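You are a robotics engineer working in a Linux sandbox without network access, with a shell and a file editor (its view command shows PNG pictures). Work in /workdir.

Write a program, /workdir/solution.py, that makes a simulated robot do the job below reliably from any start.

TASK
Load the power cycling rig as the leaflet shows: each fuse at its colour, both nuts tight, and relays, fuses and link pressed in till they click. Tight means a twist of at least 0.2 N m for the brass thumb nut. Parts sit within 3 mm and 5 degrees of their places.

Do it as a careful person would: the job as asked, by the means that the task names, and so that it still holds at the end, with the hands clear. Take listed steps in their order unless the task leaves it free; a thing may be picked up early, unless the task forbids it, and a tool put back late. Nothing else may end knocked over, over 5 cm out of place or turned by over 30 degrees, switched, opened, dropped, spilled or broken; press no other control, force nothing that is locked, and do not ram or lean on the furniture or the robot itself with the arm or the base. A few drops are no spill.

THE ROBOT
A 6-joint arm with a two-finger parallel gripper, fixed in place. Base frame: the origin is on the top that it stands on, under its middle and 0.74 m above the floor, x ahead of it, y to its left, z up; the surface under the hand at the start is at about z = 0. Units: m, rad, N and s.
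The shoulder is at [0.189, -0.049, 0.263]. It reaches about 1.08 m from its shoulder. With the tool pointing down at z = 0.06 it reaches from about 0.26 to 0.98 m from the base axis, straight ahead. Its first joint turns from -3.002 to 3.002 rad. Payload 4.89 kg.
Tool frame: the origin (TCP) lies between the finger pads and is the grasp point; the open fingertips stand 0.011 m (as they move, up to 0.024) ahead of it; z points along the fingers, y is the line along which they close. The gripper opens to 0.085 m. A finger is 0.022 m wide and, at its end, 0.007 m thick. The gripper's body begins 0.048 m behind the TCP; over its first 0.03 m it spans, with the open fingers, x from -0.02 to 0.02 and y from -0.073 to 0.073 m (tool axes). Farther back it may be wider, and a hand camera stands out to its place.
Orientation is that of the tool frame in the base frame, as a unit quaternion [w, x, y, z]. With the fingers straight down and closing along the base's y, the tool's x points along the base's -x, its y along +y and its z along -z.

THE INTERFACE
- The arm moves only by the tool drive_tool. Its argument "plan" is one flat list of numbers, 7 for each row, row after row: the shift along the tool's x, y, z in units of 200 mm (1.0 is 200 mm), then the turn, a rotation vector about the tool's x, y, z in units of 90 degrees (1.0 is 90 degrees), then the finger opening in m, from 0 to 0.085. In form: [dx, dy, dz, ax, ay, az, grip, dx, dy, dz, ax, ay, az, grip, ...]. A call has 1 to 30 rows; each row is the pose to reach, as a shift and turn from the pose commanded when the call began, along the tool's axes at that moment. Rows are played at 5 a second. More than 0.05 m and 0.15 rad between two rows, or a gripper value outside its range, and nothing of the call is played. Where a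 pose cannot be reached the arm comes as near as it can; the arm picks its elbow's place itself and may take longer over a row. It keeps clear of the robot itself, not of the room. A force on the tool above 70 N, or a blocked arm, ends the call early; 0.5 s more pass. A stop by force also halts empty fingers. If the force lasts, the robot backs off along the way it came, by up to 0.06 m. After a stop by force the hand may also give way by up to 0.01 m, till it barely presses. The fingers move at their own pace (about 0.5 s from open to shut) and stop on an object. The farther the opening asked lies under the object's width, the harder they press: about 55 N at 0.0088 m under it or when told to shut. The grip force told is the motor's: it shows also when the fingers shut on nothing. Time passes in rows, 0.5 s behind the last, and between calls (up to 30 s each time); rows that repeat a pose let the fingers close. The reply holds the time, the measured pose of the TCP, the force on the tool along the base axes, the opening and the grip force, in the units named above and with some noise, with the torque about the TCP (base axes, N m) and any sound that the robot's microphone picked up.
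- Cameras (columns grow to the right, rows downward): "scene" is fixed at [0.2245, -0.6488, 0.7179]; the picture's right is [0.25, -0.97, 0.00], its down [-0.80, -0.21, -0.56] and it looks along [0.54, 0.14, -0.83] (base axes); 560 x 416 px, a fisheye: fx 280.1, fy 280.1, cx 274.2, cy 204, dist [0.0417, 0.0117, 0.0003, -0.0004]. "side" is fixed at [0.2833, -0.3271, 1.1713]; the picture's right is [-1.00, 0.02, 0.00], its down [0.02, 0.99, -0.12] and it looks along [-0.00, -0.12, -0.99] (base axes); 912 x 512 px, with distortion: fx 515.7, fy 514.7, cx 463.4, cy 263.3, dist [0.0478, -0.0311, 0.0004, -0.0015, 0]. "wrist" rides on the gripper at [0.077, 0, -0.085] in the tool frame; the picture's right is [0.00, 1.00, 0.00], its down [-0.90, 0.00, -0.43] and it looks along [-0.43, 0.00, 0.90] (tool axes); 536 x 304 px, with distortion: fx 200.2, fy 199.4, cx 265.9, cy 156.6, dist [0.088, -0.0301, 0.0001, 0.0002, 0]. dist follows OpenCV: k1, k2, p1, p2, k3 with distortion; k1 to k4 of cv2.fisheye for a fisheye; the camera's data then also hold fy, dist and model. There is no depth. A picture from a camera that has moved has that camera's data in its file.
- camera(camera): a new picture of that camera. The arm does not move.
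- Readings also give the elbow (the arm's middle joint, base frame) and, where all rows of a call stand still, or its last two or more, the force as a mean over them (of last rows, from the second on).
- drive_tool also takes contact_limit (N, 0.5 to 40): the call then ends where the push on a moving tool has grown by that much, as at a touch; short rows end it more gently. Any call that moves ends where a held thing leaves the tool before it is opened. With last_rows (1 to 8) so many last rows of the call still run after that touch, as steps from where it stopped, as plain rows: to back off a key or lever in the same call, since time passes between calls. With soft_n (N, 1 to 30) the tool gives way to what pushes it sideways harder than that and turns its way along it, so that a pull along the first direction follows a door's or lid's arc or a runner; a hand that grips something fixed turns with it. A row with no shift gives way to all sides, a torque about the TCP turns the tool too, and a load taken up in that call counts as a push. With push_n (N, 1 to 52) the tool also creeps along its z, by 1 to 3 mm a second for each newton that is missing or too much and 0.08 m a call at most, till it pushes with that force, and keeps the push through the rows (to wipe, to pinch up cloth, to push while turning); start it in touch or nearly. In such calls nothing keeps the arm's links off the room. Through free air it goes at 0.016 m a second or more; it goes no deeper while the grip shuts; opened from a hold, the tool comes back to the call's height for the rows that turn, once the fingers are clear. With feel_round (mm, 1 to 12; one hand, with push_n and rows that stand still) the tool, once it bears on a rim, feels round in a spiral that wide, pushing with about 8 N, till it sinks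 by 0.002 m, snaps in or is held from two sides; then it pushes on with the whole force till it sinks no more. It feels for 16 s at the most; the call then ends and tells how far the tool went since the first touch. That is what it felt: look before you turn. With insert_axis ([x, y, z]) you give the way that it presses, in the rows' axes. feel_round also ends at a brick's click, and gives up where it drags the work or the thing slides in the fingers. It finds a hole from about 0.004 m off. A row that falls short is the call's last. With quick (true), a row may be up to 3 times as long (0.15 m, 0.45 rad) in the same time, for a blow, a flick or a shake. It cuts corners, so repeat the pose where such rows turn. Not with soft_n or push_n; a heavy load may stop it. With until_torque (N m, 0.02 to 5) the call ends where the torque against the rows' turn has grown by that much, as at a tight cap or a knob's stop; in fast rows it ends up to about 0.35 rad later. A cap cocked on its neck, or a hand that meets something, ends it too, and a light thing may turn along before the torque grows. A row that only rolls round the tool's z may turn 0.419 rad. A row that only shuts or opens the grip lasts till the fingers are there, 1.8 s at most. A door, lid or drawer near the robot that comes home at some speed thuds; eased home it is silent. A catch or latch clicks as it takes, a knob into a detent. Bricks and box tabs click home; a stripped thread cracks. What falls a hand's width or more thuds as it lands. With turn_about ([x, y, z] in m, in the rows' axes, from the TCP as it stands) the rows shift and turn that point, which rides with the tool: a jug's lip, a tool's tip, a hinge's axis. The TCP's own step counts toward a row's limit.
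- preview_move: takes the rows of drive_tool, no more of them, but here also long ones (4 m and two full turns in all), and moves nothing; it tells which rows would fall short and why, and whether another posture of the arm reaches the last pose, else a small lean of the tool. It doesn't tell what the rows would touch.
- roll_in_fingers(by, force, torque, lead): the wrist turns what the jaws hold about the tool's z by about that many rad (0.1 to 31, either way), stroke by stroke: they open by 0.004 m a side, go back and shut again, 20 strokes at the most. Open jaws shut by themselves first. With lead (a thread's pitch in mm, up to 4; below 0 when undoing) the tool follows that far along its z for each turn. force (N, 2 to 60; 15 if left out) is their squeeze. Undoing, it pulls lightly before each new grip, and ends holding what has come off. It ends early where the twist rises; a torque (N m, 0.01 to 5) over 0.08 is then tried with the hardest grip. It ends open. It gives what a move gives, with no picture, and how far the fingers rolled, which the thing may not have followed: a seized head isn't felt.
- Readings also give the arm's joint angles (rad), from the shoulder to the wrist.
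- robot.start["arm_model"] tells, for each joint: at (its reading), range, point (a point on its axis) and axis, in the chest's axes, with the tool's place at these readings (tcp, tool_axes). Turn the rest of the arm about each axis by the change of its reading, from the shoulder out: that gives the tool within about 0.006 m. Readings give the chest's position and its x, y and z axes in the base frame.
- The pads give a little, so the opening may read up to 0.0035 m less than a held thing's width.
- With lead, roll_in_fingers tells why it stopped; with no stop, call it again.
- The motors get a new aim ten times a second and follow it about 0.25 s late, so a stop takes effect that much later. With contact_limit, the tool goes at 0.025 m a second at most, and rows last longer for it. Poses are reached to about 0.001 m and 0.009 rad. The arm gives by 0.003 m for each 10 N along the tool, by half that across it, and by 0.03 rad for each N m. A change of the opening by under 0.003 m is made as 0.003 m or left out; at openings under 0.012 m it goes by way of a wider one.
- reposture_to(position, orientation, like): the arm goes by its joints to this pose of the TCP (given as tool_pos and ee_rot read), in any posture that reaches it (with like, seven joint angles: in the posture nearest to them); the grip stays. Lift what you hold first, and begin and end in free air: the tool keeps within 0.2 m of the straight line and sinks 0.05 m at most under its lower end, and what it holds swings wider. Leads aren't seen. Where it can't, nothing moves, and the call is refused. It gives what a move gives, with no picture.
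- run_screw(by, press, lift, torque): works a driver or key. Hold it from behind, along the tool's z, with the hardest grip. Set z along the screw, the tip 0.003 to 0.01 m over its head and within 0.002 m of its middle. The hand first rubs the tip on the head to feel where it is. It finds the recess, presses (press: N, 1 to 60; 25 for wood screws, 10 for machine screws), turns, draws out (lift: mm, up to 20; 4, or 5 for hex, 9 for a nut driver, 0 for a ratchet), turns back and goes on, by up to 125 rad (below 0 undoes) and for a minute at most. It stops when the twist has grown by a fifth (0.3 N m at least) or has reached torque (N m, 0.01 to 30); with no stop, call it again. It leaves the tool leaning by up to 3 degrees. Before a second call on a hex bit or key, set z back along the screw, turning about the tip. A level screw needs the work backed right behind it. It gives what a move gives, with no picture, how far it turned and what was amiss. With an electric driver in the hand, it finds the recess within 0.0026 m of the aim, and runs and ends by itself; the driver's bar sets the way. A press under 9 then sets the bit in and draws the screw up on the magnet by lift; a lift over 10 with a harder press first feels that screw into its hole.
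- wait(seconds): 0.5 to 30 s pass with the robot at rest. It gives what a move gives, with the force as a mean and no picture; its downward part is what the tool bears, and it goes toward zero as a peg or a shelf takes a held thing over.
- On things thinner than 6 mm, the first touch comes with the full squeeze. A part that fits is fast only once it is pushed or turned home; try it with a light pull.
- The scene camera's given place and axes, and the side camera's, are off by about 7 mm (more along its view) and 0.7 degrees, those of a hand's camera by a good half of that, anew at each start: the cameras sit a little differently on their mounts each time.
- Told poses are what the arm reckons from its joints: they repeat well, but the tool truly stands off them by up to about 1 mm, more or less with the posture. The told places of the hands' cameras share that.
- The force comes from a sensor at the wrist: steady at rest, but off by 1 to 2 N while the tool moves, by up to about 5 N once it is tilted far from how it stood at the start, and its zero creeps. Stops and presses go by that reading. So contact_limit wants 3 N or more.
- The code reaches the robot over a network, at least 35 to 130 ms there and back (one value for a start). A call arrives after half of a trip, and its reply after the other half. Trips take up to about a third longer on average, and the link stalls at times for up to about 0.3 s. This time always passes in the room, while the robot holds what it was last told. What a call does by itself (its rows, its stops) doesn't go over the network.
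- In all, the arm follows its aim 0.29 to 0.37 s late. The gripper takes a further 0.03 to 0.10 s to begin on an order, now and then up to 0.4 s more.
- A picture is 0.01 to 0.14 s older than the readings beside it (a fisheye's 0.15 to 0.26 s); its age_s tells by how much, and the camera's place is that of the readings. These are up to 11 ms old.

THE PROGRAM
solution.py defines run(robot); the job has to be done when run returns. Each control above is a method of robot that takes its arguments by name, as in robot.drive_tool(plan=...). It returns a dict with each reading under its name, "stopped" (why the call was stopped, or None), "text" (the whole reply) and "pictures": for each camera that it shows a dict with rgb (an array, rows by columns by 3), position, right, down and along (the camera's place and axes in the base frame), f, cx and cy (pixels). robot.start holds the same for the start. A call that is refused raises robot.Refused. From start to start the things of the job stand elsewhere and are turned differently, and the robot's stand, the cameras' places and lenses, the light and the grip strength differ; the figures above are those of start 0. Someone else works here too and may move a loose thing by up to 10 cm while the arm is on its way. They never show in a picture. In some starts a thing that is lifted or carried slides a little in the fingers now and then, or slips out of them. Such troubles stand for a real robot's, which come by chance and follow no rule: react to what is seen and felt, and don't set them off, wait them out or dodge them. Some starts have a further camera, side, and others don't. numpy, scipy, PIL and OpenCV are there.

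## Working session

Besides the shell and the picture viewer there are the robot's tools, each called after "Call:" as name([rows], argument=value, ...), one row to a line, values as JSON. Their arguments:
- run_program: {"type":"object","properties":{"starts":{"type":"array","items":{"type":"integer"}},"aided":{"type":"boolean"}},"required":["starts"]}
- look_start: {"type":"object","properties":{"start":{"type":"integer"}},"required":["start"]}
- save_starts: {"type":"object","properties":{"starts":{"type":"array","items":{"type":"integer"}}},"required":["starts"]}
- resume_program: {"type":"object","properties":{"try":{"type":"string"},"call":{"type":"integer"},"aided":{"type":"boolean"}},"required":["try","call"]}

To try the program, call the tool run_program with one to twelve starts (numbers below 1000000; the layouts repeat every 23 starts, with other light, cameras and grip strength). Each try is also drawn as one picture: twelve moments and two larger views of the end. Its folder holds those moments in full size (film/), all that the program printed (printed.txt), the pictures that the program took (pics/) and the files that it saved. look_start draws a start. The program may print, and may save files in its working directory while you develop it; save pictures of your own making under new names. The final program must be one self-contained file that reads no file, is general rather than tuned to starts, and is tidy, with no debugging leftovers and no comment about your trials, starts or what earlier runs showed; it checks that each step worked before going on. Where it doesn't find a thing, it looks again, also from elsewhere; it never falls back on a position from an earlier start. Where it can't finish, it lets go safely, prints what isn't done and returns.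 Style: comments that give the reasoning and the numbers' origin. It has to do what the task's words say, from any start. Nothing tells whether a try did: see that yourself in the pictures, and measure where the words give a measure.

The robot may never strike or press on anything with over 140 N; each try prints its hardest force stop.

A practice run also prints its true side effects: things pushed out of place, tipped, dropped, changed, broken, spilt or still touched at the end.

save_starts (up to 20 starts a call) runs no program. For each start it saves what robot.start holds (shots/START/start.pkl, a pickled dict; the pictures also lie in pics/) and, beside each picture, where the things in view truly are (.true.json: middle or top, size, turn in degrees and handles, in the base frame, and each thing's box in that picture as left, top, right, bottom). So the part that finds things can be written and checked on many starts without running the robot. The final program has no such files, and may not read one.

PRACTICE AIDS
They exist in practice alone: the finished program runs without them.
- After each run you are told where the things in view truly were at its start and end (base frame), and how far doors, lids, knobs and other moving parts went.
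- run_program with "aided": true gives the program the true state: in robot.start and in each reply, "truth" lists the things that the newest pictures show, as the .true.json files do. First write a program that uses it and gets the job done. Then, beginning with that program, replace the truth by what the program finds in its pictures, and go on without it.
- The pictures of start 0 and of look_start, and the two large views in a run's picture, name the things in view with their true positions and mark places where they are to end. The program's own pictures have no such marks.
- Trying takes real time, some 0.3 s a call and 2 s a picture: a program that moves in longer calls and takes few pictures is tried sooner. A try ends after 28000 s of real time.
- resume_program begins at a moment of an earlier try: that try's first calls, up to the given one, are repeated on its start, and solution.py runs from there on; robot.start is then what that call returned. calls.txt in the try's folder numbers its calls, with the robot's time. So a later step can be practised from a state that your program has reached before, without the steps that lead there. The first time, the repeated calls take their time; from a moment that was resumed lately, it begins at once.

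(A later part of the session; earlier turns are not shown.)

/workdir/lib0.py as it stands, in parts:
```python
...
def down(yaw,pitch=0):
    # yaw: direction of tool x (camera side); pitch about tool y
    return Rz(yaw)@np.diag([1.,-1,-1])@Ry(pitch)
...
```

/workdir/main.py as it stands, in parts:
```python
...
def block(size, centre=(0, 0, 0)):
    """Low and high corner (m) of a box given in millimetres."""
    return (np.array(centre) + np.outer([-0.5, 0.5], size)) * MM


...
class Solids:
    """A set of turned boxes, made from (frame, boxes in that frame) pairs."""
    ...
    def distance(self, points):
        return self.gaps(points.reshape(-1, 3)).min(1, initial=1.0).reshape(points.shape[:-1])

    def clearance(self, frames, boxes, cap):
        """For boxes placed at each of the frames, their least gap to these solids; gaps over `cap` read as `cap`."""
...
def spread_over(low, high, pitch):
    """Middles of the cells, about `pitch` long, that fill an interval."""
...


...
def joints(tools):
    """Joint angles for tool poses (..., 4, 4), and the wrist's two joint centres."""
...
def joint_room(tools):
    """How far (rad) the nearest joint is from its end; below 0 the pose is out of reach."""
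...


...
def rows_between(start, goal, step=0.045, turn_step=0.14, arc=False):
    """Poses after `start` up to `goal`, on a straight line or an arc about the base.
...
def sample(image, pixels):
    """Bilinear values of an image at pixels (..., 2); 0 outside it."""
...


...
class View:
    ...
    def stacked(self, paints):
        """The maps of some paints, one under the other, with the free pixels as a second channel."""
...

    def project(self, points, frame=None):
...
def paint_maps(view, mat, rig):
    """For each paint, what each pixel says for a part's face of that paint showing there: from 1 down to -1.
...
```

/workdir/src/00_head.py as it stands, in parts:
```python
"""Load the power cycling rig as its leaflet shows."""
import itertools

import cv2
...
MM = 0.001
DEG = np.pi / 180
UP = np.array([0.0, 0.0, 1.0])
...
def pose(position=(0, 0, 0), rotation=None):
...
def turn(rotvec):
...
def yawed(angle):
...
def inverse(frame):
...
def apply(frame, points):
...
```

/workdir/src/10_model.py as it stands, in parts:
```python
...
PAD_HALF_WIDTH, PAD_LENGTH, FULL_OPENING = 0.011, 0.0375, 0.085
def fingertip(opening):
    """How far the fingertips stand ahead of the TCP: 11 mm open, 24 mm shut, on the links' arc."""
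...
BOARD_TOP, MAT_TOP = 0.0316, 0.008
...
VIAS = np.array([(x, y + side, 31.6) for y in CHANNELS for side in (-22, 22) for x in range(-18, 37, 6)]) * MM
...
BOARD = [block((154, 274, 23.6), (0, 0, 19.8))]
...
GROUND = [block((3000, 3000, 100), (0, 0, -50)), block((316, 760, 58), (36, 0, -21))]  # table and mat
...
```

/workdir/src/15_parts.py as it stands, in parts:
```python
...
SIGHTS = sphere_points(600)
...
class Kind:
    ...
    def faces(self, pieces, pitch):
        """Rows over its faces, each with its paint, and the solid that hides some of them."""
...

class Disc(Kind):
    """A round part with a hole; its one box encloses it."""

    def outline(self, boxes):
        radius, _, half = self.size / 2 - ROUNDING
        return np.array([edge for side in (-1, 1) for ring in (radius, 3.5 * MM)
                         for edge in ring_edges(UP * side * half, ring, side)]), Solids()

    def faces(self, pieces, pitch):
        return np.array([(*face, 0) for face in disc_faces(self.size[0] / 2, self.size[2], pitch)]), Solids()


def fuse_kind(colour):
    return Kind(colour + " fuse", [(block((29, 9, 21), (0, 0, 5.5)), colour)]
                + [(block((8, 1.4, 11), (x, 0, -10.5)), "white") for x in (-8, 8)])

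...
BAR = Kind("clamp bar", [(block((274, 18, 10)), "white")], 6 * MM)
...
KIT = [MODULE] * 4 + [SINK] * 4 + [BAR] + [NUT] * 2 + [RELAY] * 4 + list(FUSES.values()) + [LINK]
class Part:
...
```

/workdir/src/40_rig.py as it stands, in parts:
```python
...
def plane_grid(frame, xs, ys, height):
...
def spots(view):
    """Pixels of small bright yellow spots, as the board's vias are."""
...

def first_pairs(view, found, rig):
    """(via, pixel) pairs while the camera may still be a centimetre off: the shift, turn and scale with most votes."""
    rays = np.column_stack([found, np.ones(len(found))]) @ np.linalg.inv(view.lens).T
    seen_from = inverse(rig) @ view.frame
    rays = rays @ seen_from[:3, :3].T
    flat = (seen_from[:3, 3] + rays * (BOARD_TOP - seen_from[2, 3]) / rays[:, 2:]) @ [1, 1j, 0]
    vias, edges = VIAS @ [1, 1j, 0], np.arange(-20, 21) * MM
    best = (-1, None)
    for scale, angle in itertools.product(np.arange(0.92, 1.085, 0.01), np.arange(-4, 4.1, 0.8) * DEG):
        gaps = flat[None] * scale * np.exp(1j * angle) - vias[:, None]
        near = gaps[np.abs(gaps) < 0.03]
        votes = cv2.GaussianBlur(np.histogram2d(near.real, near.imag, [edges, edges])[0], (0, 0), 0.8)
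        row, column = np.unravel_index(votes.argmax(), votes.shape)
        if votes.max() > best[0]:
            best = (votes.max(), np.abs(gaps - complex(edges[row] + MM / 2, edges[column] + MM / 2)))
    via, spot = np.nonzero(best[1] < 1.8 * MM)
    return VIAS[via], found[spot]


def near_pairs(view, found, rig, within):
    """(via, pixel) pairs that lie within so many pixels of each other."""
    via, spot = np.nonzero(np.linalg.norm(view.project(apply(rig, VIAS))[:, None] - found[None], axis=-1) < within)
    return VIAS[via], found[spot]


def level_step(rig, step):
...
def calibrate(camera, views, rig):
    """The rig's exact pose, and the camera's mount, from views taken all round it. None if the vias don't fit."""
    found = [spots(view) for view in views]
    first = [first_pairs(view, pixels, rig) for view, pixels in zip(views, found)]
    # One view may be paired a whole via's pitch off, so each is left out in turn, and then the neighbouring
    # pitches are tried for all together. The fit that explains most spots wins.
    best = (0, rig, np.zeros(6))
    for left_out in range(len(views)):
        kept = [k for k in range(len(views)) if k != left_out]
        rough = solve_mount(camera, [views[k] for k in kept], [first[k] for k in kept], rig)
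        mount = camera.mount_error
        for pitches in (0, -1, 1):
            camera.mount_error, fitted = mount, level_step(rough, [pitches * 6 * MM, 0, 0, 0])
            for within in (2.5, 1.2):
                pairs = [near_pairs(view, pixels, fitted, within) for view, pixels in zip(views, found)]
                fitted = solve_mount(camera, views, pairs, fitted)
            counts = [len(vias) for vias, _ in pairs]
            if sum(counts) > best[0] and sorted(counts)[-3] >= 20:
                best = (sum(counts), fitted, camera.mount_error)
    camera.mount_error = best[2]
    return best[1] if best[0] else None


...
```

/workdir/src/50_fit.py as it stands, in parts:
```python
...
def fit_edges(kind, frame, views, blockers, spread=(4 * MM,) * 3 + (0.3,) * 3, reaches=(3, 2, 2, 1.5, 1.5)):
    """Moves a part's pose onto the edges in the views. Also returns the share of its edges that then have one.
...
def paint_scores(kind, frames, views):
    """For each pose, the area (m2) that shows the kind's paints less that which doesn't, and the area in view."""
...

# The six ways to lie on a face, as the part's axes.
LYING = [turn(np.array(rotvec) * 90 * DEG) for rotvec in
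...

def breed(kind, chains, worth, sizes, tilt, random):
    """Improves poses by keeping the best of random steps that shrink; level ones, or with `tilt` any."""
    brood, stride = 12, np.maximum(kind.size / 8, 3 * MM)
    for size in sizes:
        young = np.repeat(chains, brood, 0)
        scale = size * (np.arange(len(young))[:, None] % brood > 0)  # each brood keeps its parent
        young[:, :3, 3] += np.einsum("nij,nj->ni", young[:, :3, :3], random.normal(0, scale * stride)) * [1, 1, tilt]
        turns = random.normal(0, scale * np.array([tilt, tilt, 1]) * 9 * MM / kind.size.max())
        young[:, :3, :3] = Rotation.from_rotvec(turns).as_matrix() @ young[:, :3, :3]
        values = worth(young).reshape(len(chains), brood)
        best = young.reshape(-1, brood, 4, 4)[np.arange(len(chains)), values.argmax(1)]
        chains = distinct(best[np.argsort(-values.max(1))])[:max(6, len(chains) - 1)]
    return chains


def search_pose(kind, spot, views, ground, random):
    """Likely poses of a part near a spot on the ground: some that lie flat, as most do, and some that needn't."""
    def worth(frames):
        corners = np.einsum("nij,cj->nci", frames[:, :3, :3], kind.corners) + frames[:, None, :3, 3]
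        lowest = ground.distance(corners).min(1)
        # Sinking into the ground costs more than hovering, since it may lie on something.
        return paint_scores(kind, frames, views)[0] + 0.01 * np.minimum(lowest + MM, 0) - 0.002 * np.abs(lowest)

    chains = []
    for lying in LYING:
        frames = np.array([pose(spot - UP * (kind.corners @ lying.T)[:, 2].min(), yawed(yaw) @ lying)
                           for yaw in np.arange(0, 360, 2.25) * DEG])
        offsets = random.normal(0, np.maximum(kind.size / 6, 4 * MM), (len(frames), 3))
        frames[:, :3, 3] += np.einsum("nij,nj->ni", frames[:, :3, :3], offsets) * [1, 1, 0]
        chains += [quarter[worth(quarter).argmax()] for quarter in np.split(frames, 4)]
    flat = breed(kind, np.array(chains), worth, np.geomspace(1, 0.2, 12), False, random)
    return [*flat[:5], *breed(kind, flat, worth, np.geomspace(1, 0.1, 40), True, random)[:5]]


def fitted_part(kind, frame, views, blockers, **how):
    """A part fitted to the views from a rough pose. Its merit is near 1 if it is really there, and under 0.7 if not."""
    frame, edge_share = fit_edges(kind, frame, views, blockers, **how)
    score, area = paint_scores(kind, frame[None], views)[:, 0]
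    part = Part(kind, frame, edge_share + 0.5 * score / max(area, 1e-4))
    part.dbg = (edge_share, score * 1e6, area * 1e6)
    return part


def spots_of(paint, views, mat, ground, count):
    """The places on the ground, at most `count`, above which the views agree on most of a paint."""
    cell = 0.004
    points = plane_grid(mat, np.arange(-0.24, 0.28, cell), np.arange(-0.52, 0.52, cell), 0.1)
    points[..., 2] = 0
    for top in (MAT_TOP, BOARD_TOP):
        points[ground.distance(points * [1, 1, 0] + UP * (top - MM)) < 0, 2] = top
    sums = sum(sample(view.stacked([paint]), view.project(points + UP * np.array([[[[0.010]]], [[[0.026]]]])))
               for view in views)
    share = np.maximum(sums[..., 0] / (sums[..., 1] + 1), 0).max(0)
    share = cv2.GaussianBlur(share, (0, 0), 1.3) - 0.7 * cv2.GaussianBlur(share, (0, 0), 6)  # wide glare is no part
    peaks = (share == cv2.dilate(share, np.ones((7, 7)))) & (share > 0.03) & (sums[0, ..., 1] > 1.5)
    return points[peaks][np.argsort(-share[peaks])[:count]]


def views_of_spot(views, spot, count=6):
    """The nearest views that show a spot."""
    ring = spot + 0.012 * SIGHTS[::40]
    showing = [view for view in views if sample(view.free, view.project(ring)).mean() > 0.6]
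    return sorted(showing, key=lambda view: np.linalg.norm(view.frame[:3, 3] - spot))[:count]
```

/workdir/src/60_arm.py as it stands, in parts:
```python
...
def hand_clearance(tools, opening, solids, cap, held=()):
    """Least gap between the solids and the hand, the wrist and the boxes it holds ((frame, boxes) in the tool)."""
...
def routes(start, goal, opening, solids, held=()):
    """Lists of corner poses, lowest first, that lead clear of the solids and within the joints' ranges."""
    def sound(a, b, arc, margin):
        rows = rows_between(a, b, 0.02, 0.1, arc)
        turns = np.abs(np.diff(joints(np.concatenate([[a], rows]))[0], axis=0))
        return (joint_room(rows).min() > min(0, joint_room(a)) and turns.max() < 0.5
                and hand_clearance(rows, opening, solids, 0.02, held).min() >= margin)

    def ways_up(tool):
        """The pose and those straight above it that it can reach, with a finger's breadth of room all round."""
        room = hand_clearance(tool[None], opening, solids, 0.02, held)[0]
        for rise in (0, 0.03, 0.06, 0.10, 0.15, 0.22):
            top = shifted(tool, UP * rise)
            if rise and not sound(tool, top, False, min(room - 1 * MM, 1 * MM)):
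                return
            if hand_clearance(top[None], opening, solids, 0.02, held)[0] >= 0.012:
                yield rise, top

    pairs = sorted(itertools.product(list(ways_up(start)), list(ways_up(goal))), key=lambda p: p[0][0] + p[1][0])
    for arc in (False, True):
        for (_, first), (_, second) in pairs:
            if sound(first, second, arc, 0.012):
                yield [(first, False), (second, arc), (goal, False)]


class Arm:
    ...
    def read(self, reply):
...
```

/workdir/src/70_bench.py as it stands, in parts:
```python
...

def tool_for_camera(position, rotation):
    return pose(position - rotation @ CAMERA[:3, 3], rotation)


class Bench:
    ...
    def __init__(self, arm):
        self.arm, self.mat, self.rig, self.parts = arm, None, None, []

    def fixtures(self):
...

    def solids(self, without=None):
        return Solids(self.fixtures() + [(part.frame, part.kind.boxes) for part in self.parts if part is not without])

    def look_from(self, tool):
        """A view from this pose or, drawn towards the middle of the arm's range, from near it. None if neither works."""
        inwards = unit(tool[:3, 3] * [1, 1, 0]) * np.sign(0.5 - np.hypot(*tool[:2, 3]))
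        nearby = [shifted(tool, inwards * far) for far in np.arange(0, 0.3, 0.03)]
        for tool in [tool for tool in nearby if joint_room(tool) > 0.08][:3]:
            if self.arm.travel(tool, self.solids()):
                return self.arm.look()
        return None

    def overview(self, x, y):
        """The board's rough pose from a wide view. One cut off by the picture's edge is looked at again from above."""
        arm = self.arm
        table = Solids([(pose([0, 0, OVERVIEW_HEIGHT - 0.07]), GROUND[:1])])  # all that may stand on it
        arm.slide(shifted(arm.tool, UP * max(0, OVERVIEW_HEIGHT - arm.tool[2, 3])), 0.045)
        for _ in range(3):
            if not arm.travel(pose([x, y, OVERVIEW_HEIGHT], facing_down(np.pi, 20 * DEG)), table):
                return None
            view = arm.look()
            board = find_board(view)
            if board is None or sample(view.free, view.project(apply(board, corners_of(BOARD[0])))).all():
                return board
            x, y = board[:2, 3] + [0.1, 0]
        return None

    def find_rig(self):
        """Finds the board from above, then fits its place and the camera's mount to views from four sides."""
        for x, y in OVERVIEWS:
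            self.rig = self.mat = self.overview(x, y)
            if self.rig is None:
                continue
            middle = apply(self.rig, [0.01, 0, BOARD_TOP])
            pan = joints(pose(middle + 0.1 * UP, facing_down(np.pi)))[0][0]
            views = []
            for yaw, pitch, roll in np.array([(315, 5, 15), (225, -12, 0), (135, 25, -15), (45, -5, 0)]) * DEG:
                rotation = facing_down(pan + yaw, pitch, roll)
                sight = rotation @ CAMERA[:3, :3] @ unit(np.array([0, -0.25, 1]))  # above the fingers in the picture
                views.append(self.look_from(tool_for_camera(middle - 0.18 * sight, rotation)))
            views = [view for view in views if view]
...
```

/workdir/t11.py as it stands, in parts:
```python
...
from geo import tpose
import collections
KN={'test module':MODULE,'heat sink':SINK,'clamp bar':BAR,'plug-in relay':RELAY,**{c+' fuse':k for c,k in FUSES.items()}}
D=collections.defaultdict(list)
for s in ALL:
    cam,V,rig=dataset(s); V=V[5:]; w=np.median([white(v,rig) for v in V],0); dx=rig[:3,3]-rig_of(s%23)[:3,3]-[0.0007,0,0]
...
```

```bash
cd /workdir
python3 - <<'E'
p='/workdir/src/50_fit.py'; s=open(p).read()
a=s.index('# The six ways to lie'); b=s.index('def breed')
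s=s[:a]+'''# The ways to lie on a face: upright, flat, on end, upside down. Every part is the same turned half round.
LYING = [turn(np.array(rotvec) * 90 * DEG) for rotvec in ((0, 0, 0), (1, 0, 0), (0, 1, 0), (2, 0, 0))]


def resting(kind, spot, rotation):
    """The pose of a part that rests on a spot, turned so."""
    return pose(spot - UP * (kind.corners @ rotation.T)[:, 2].min(), rotation)


def distinct(frames, apart):
    """The frames less those that are like an earlier one, or like it turned half round."""
    alike = ((np.linalg.norm(frames[:, None, :3, 3] - frames[None, :, :3, 3], axis=-1) < apart)
             & (frames[:, :3, 2] @ frames[:, :3, 2].T > 0.96) & (np.abs(frames[:, :3, 0] @ frames[:, :3, 0].T) > 0.96))
    return frames[~np.tril(alike, -1).any(1)]


'''+s[b:]
s=s.replace("distinct(best[np.argsort(-values.max(1))])[:max(6, len(chains) - 1)]","distinct(best[np.argsort(-values.max(1))], 1.4 * stride.max())[:max(8, len(chains) - 1)]")
s=s.replace('''        frames = np.array([pose(spot - UP * (kind.corners @ lying.T)[:, 2].min(), yawed(yaw) @ lying)
                           for yaw in np.arange(0, 360, 2.25) * DEG])
''','''        frames = np.array([resting(kind, spot, yawed(yaw) @ lying) for yaw in np.arange(0, 360, 2.25) * DEG])
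''')
a=s.index('def fitted_part')
s=s[:a]+'''def fitted_part(kind, frame, views, blockers, **how):
    """A part fitted to the views from a rough pose, with the merit of that fit."""
    frame, edge_share = fit_edges(kind, frame, views, blockers, **how)
    score, area = paint_scores(kind, frame[None], views)[:, 0]
    return Part(kind, frame, edge_share + 0.5 * score / max(area, 1e-4))


def best_of(parts, views):
    """Of several fits of one part, the likeliest: sound, accounting for most of its paint, and upright if in doubt."""
    kind, frames = parts[0].kind, np.array([part.frame for part in parts])
    painted = paint_scores(kind, frames, views)[0]
    upright = (frames[:, 2, 2] > 0.85) * (len(kind.paints) == 1)
    return parts[np.argmax([part.merit for part in parts] + 0.5 * painted / max(painted.max(), 1e-4) + 0.1 * upright)]


def spots_of(paint, views, grid, count):
    """The points of a grid on the ground, at most `count`, above which the views agree on most of a paint."""
    levels = grid + UP * np.reshape([0.010, 0.026], (2, 1, 1, 1))
    sums = sum(sample(view.stacked([paint]), view.project(levels)) for view in views)
    share = np.maximum(sums[..., 0] / (sums[..., 1] + 1), 0).max(0)
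    share = cv2.GaussianBlur(share, (0, 0), 1.3) - 0.7 * cv2.GaussianBlur(share, (0, 0), 6)  # wide glare is no part
    peaks = (share == cv2.dilate(share, np.ones((7, 7)))) & (share > 0.03) & (sums[0, ..., 1] > 1.5)
    return grid[peaks][np.argsort(-share[peaks])[:count]]


def views_of_spot(views, spot, count=6):
    """The nearest views that show a spot."""
    ring = spot + 0.012 * SIGHTS[::40]
    showing = [view for view in views if sample(view.free, view.project(ring)).mean() > 0.6]
    return sorted(showing, key=lambda view: np.linalg.norm(view.frame[:3, 3] - spot))[:count]
'''
open(p,'w').write(s)

p='/workdir/src/40_rig.py'; s=open(p).read()
a=s.index('def first_pairs'); b=s.index('def near_pairs')
s=s[:a]+'''def voted_pairs(view, found, rig, scales=(1.0,), likely=1.0):
    """(via, pixel) pairs while the rig or the camera may be a centimetre off: the shift, turn and scale with most votes.

    Shifts count for less the farther they go, noticeably so from `likely` on."""
    rays = np.column_stack([found, np.ones(len(found))]) @ np.linalg.inv(view.lens).T
    seen_from = inverse(rig) @ view.frame
    rays = rays @ seen_from[:3, :3].T
    flat = (seen_from[:3, 3] + rays * (BOARD_TOP - seen_from[2, 3]) / rays[:, 2:]) @ [1, 1j, 0]
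    vias, edges = VIAS @ [1, 1j, 0], np.arange(-20, 21) * MM
    shifts = edges[:-1, None] + 1j * edges[:-1] + (0.5 + 0.5j) * MM
    best = (-1, None)
    for scale, angle in itertools.product(scales, np.arange(-4, 4.1, 0.8) * DEG):
        gaps = flat[None] * scale * np.exp(1j * angle) - vias[:, None]
        near = gaps[np.abs(gaps) < 0.03]
        votes = cv2.GaussianBlur(np.histogram2d(near.real, near.imag, [edges, edges])[0], (0, 0), 0.8)
        votes *= np.exp(-np.abs(shifts / likely) ** 2)
        if votes.max() > best[0]:
            best = (votes.max(), np.abs(gaps - shifts.flat[votes.argmax()]))
    via, spot = np.nonzero(best[1] < 1.8 * MM)
    return VIAS[via], found[spot]


'''+s[b:]
s=s.replace("first = [first_pairs(view, pixels, rig) for view, pixels in zip(views, found)]","first = [voted_pairs(view, pixels, rig, np.arange(0.92, 1.085, 0.01)) for view, pixels in zip(views, found)]")
s+='''

def follow_rig(view, rig):
    """The rig's pose as one view has it, if it is still about there; None if too few vias show."""
    found = spots(view)
    vias, pixels = voted_pairs(view, found, rig, likely=0.025)
    for within in (2.0, 1.5, None):
        if len(vias) < 12:
            return None

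        def misfit(step):
            # With few rows of vias in view, the turn is kept near to what it was.
            return np.r_[(view.project(apply(level_step(rig, np.insert(step, 2, 0)), vias)) - pixels).ravel(),
                         step[2] / DEG]
        moved = level_step(rig, np.insert(least_squares(misfit, np.zeros(3), x_scale=MM, loss="soft_l1").x, 2, 0))
        if within:
            vias, pixels = near_pairs(view, found, moved, within)
    return moved
'''
open(p,'w').write(s)

p='/workdir/src/60_arm.py'; s=open(p).read()
s=s.replace('''    def sound(a, b, arc, margin):
        rows = rows_between(a, b, 0.02, 0.1, arc)
        turns = np.abs(np.diff(joints(np.concatenate([[a], rows]))[0], axis=0))
        return (joint_room(rows).min() > min(0, joint_room(a)) and turns.max() < 0.5
                and hand_clearance(rows, opening, solids, 0.02, held).min() >= margin)
''','''    covered = Solids(solids.groups + [(pose(), BLANKET)])

    def sound(a, b, arc, things, margin):
        rows = rows_between(a, b, 0.02, 0.1, arc)
        turns = np.abs(np.diff(joints(np.concatenate([[a], rows]))[0], axis=0))
        return (joint_room(rows).min() > min(0, joint_room(a)) and turns.max() < 0.5
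                and hand_clearance(rows, opening, things, 0.02, held).min() >= margin)
''')
s=s.replace("if rise and not sound(tool, top, False, min(room","if rise and not sound(tool, top, False, solids, min(room")
s=s.replace("            if hand_clearance(top[None], opening, solids, 0.02, held)[0] >= 0.012:","            if hand_clearance(top[None], opening, covered, 0.02, held)[0] >= 0.012:")
s=s.replace("if sound(first, second, arc, 0.012):","if sound(first, second, arc, covered, 0.012):")
s=s.replace("for rise in (0, 0.03, 0.06, 0.10, 0.15, 0.22):","for rise in (0, 0.015, 0.035, 0.06, 0.10, 0.15, 0.22):")
open(p,'w').write(s)
p='/workdir/src/10_model.py'; s=open(p).read()
s+="# As high as a loose part can stand. The hand travels above it, so a part that was moved unseen isn't struck.\nBLANKET = [block((3000, 3000, 88))]\n"
open(p,'w').write(s)

p='/workdir/src/70_bench.py'; s=open(p).read()
s=s.replace('''        self.arm, self.mat, self.rig, self.parts = arm, None, None, []
''','''        self.arm, self.mat, self.rig = arm, None, None
        self.loose, self.fitted = [], []  # the first in the base frame, the second in the rig's
        self.random = np.random.default_rng(0)
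''')
s=s.replace('''    def solids(self, without=None):
        return Solids(self.fixtures() + [(part.frame, part.kind.boxes) for part in self.parts if part is not without])
''','''    def solids(self, without=None):
        return Solids(self.fixtures() + [part.group for part in self.loose if part is not without]
                      + [(self.rig @ part.frame, part.kind.boxes) for part in self.fitted if part is not without])

    def painted(self, view):
        view.maps = paint_maps(view, self.mat, self.rig)
        return view

    def ground_grid(self, middle, half_x, half_y):
        """Points 4 mm apart on the table, the mat or the board round a spot."""
        grid = plane_grid(pose(middle * [1, 1, 0], self.mat[:3, :3]), np.arange(-half_x, half_x, 0.004),
                          np.arange(-half_y, half_y, 0.004), 0)
        for top, solid in ((MAT_TOP, (self.mat, GROUND)), (BOARD_TOP, (self.rig, BOARD))):
            grid[Solids([solid]).distance(grid * [1, 1, 0] + UP * (top - MM)) < 0, 2] = top
        return grid

    def parts_in(self, views, grid):
        """The loose parts that the views show over a grid, the surest first."""
        ground = Solids([(self.mat, GROUND), (self.rig, BOARD)])
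        fixed = Solids(self.fixtures() + [(self.rig @ part.frame, part.kind.boxes) for part in self.fitted])
        taken = [(self.rig @ part.frame, part.kind.boxes) for part in self.fitted]
        missing = collections.Counter(KIT) - collections.Counter(part.kind for part in self.fitted)
        fits = []
        for kind, count in missing.items():
            # White also shows on the bar, the fuses' blades and in glare, so it gets more tries.
            for spot in spots_of(kind.paints[0], views, grid, count + (14 if "white" == kind.paints[0] else 4)):
                showing = views_of_spot(views, spot + 0.01 * UP)
                sure = Solids(taken + [part.group for part in fits if part.merit > SURE_MERIT])
                if len(showing) > 1 and sure.distance(spot + UP * np.array([[0.006], [0.014], [0.024]])).min() > 2 * MM:
                    near = fixed.near(spot, 0.2)
                    fits.append(best_of([fitted_part(kind, frame, showing, near) for frame in
                                         search_pose(kind, spot, showing, ground, self.random)], showing))
        parts = []
        for part in sorted(fits, key=lambda part: -part.merit):
            if part.merit > LEAST_MERIT and missing[part.kind] and not part.overlaps(taken):
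                parts.append(part)
                taken.append(part.group)
                missing[part.kind] -= 1
        return parts
''')
s=s.replace('''def tool_for_camera''','''# Fits of parts that are there have a merit of 0.7 to 1.2, those of ghosts stay under 0.55.
LEAST_MERIT, SURE_MERIT = 0.6, 0.9


def tool_for_camera''').replace("0.38))]\n\n\n# Fits","0.38))]\n# Fits")
open(p,'w').write(s)
p='/workdir/src/15_parts.py'; s=open(p).read()
s+='''
    def overlaps(self, groups):
        return Solids(groups).clearance(self.frame[None], self.kind.boxes, 0)[0] < -4 * MM
'''
open(p,'w').write(s)
p='/workdir/src/00_head.py'; s=open(p).read()
s=s.replace("import itertools\n","import collections\nimport functools\nimport itertools\n")
open(p,'w').write(s)
E
cat > src/65_grasp.py <<'E'
# ---------------------------------------------------------------- choosing a grasp

# Each way to hold a part: the tool's pose in the part's frame, the width held, and how firm that is (about 0 to 10).
GRASP = np.dtype([("tool", float, (4, 4)), ("width", float), ("firmness", float)])
HOVER = 0.045  # the hand comes in from this far


def pad_cover(points, rotation, places):
    """Where a pad's end stands at `places` (across and along the tool): middle, spread and area of the points it covers."""
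    flat = points @ rotation[:, [0, 2]]
    off = flat[None] - places[:, None]
    # The pad's outer millimetre doesn't count, since the hand may be that far off.
    covered = (np.abs(off[..., 0]) < PAD_HALF_WIDTH - MM) & (off[..., 1] < -MM) & (off[..., 1] > -PAD_LENGTH)
    shares = covered / np.maximum(covered.sum(1, keepdims=True), 1)
    middle = shares @ flat
    return middle, np.sqrt(np.maximum(shares @ np.sum(flat ** 2, 1) - np.sum(middle ** 2, 1), 0)), covered.sum(1)


@functools.lru_cache(None)
def grasps_of(kind):
    """All ways to hold a kind of part between two opposite faces."""
    body = max(kind.boxes, key=lambda box: np.prod(box[1] - box[0])).mean(0)
    reach = 40 if kind is BAR else 16
    grasps = []
    for axis in np.flatnonzero(kind.size < 0.07):
        sides = [kind.contacts(axis, side) for side in (0, 1)]
        width, first, second = kind.size[axis], *np.roll(np.eye(3), -axis, 0)[1:]
        for sign, angle in itertools.product((1, -1), np.arange(0, 360, 5) * DEG):
            y, z = sign * np.eye(3)[axis], np.cos(angle) * first + np.sin(angle) * second
            rotation = np.column_stack([np.cross(y, z), y, z])
            places = (np.array(list(itertools.product(range(-reach, reach + 1, 2), np.arange(-12, 17, 1.0)))) * MM
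                      + body @ rotation[:, [0, 2]])
            middles, spreads, counts = zip(*[pad_cover(points, rotation, places) for points in sides])
            # A wide patch bears most twist. It should lie in the pad's middle and the part's, and face its fellow.
            firmness = (np.minimum(*spreads) / MM + 0.25 * np.sqrt(np.maximum(*counts))
                        - 0.10 * np.abs(middles[0][:, 0] - places[:, 0]) / MM
                        - 0.15 * np.linalg.norm(middles[0] - body @ rotation[:, [0, 2]], axis=1) / MM * (kind is not BAR)
                        - 0.50 * np.linalg.norm(middles[0] - middles[1], axis=1) / MM - 2 * (axis == 2))
            for (across, along), firm in zip(*(rows[(firmness > 2) & (np.minimum(*counts) > 4)] for rows in (places, firmness))):
                grasps.append((pose(rotation @ [across, 0, along - fingertip(width)], rotation), width, firm))
    return np.array(grasps, GRASP)
E
python3 - <<'E'
p='/workdir/src/15_parts.py'; s=open(p).read()
s=s.replace('''

class Disc(Kind):''','''
    def contacts(self, axis, side):
        """Points, one to the square millimetre, that a flat pad meets at the low (0) or high (1) end of an axis."""
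        end = (side - 0.5) * self.size[axis]
        return np.array([point for box in self.boxes if abs(box[side][axis] - end) < 0.1 * MM for point in
                         itertools.product(*[[0] if k == axis else spread_over(*box[:, k], MM) for k in range(3)])])


class Disc(Kind):''')
s=s.replace('''self.size[2], pitch)]), Solids()
''','''self.size[2], pitch)]), Solids()

    def contacts(self, axis, side):
        points = super().contacts(axis, side)
        return points if axis == 2 else points[np.abs(points[:, 1 - axis]) < 3 * MM]
''')
open(p,'w').write(s)
E
python3 build.py; cat > t16.py <<'E'
from dev import *
for k in dict.fromkeys(KIT):
    t=time.time(); g=grasps_of(k); print(k.name,len(g),g['firmness'].max().round(1),np.unique(g['width'].round(4),return_counts=True),round(time.time()-t,1))
E
python3 t16.py
```

```text
module 167236 15.8 (array([0.014, 0.026, 0.04 ]), array([60068, 56182, 50986])) 6.6
heat sink 187318 17.9 (array([0.022, 0.026, 0.04 ]), array([63002, 64916, 59400])) 9.0
clamp bar 212424 16.3 (array([0.01 , 0.018]), array([111532, 100892])) 58.2
nut 108928 13.5 (array([0.011, 0.026]), array([55154, 53774])) 3.9
relay 135836 14.9 (array([0.016, 0.023, 0.032]), array([59476, 53628, 22732])) 5.3
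orange fuse 113902 16.1 (array([0.009, 0.029, 0.032]), array([60450, 41244, 12208])) 4.3
yellow fuse 113902 16.1 (array([0.009, 0.029, 0.032]), array([60450, 41244, 12208])) 4.3
red fuse 113902 16.1 (array([0.009, 0.029, 0.032]), array([60450, 41244, 12208])) 4.2
green fuse 113902 16.1 (array([0.009, 0.029, 0.032]), array([60450, 41244, 12208])) 4.1
link 142334 17.1 (array([0.016, 0.028, 0.034]), array([61752, 30204, 50378])) 5.8
```

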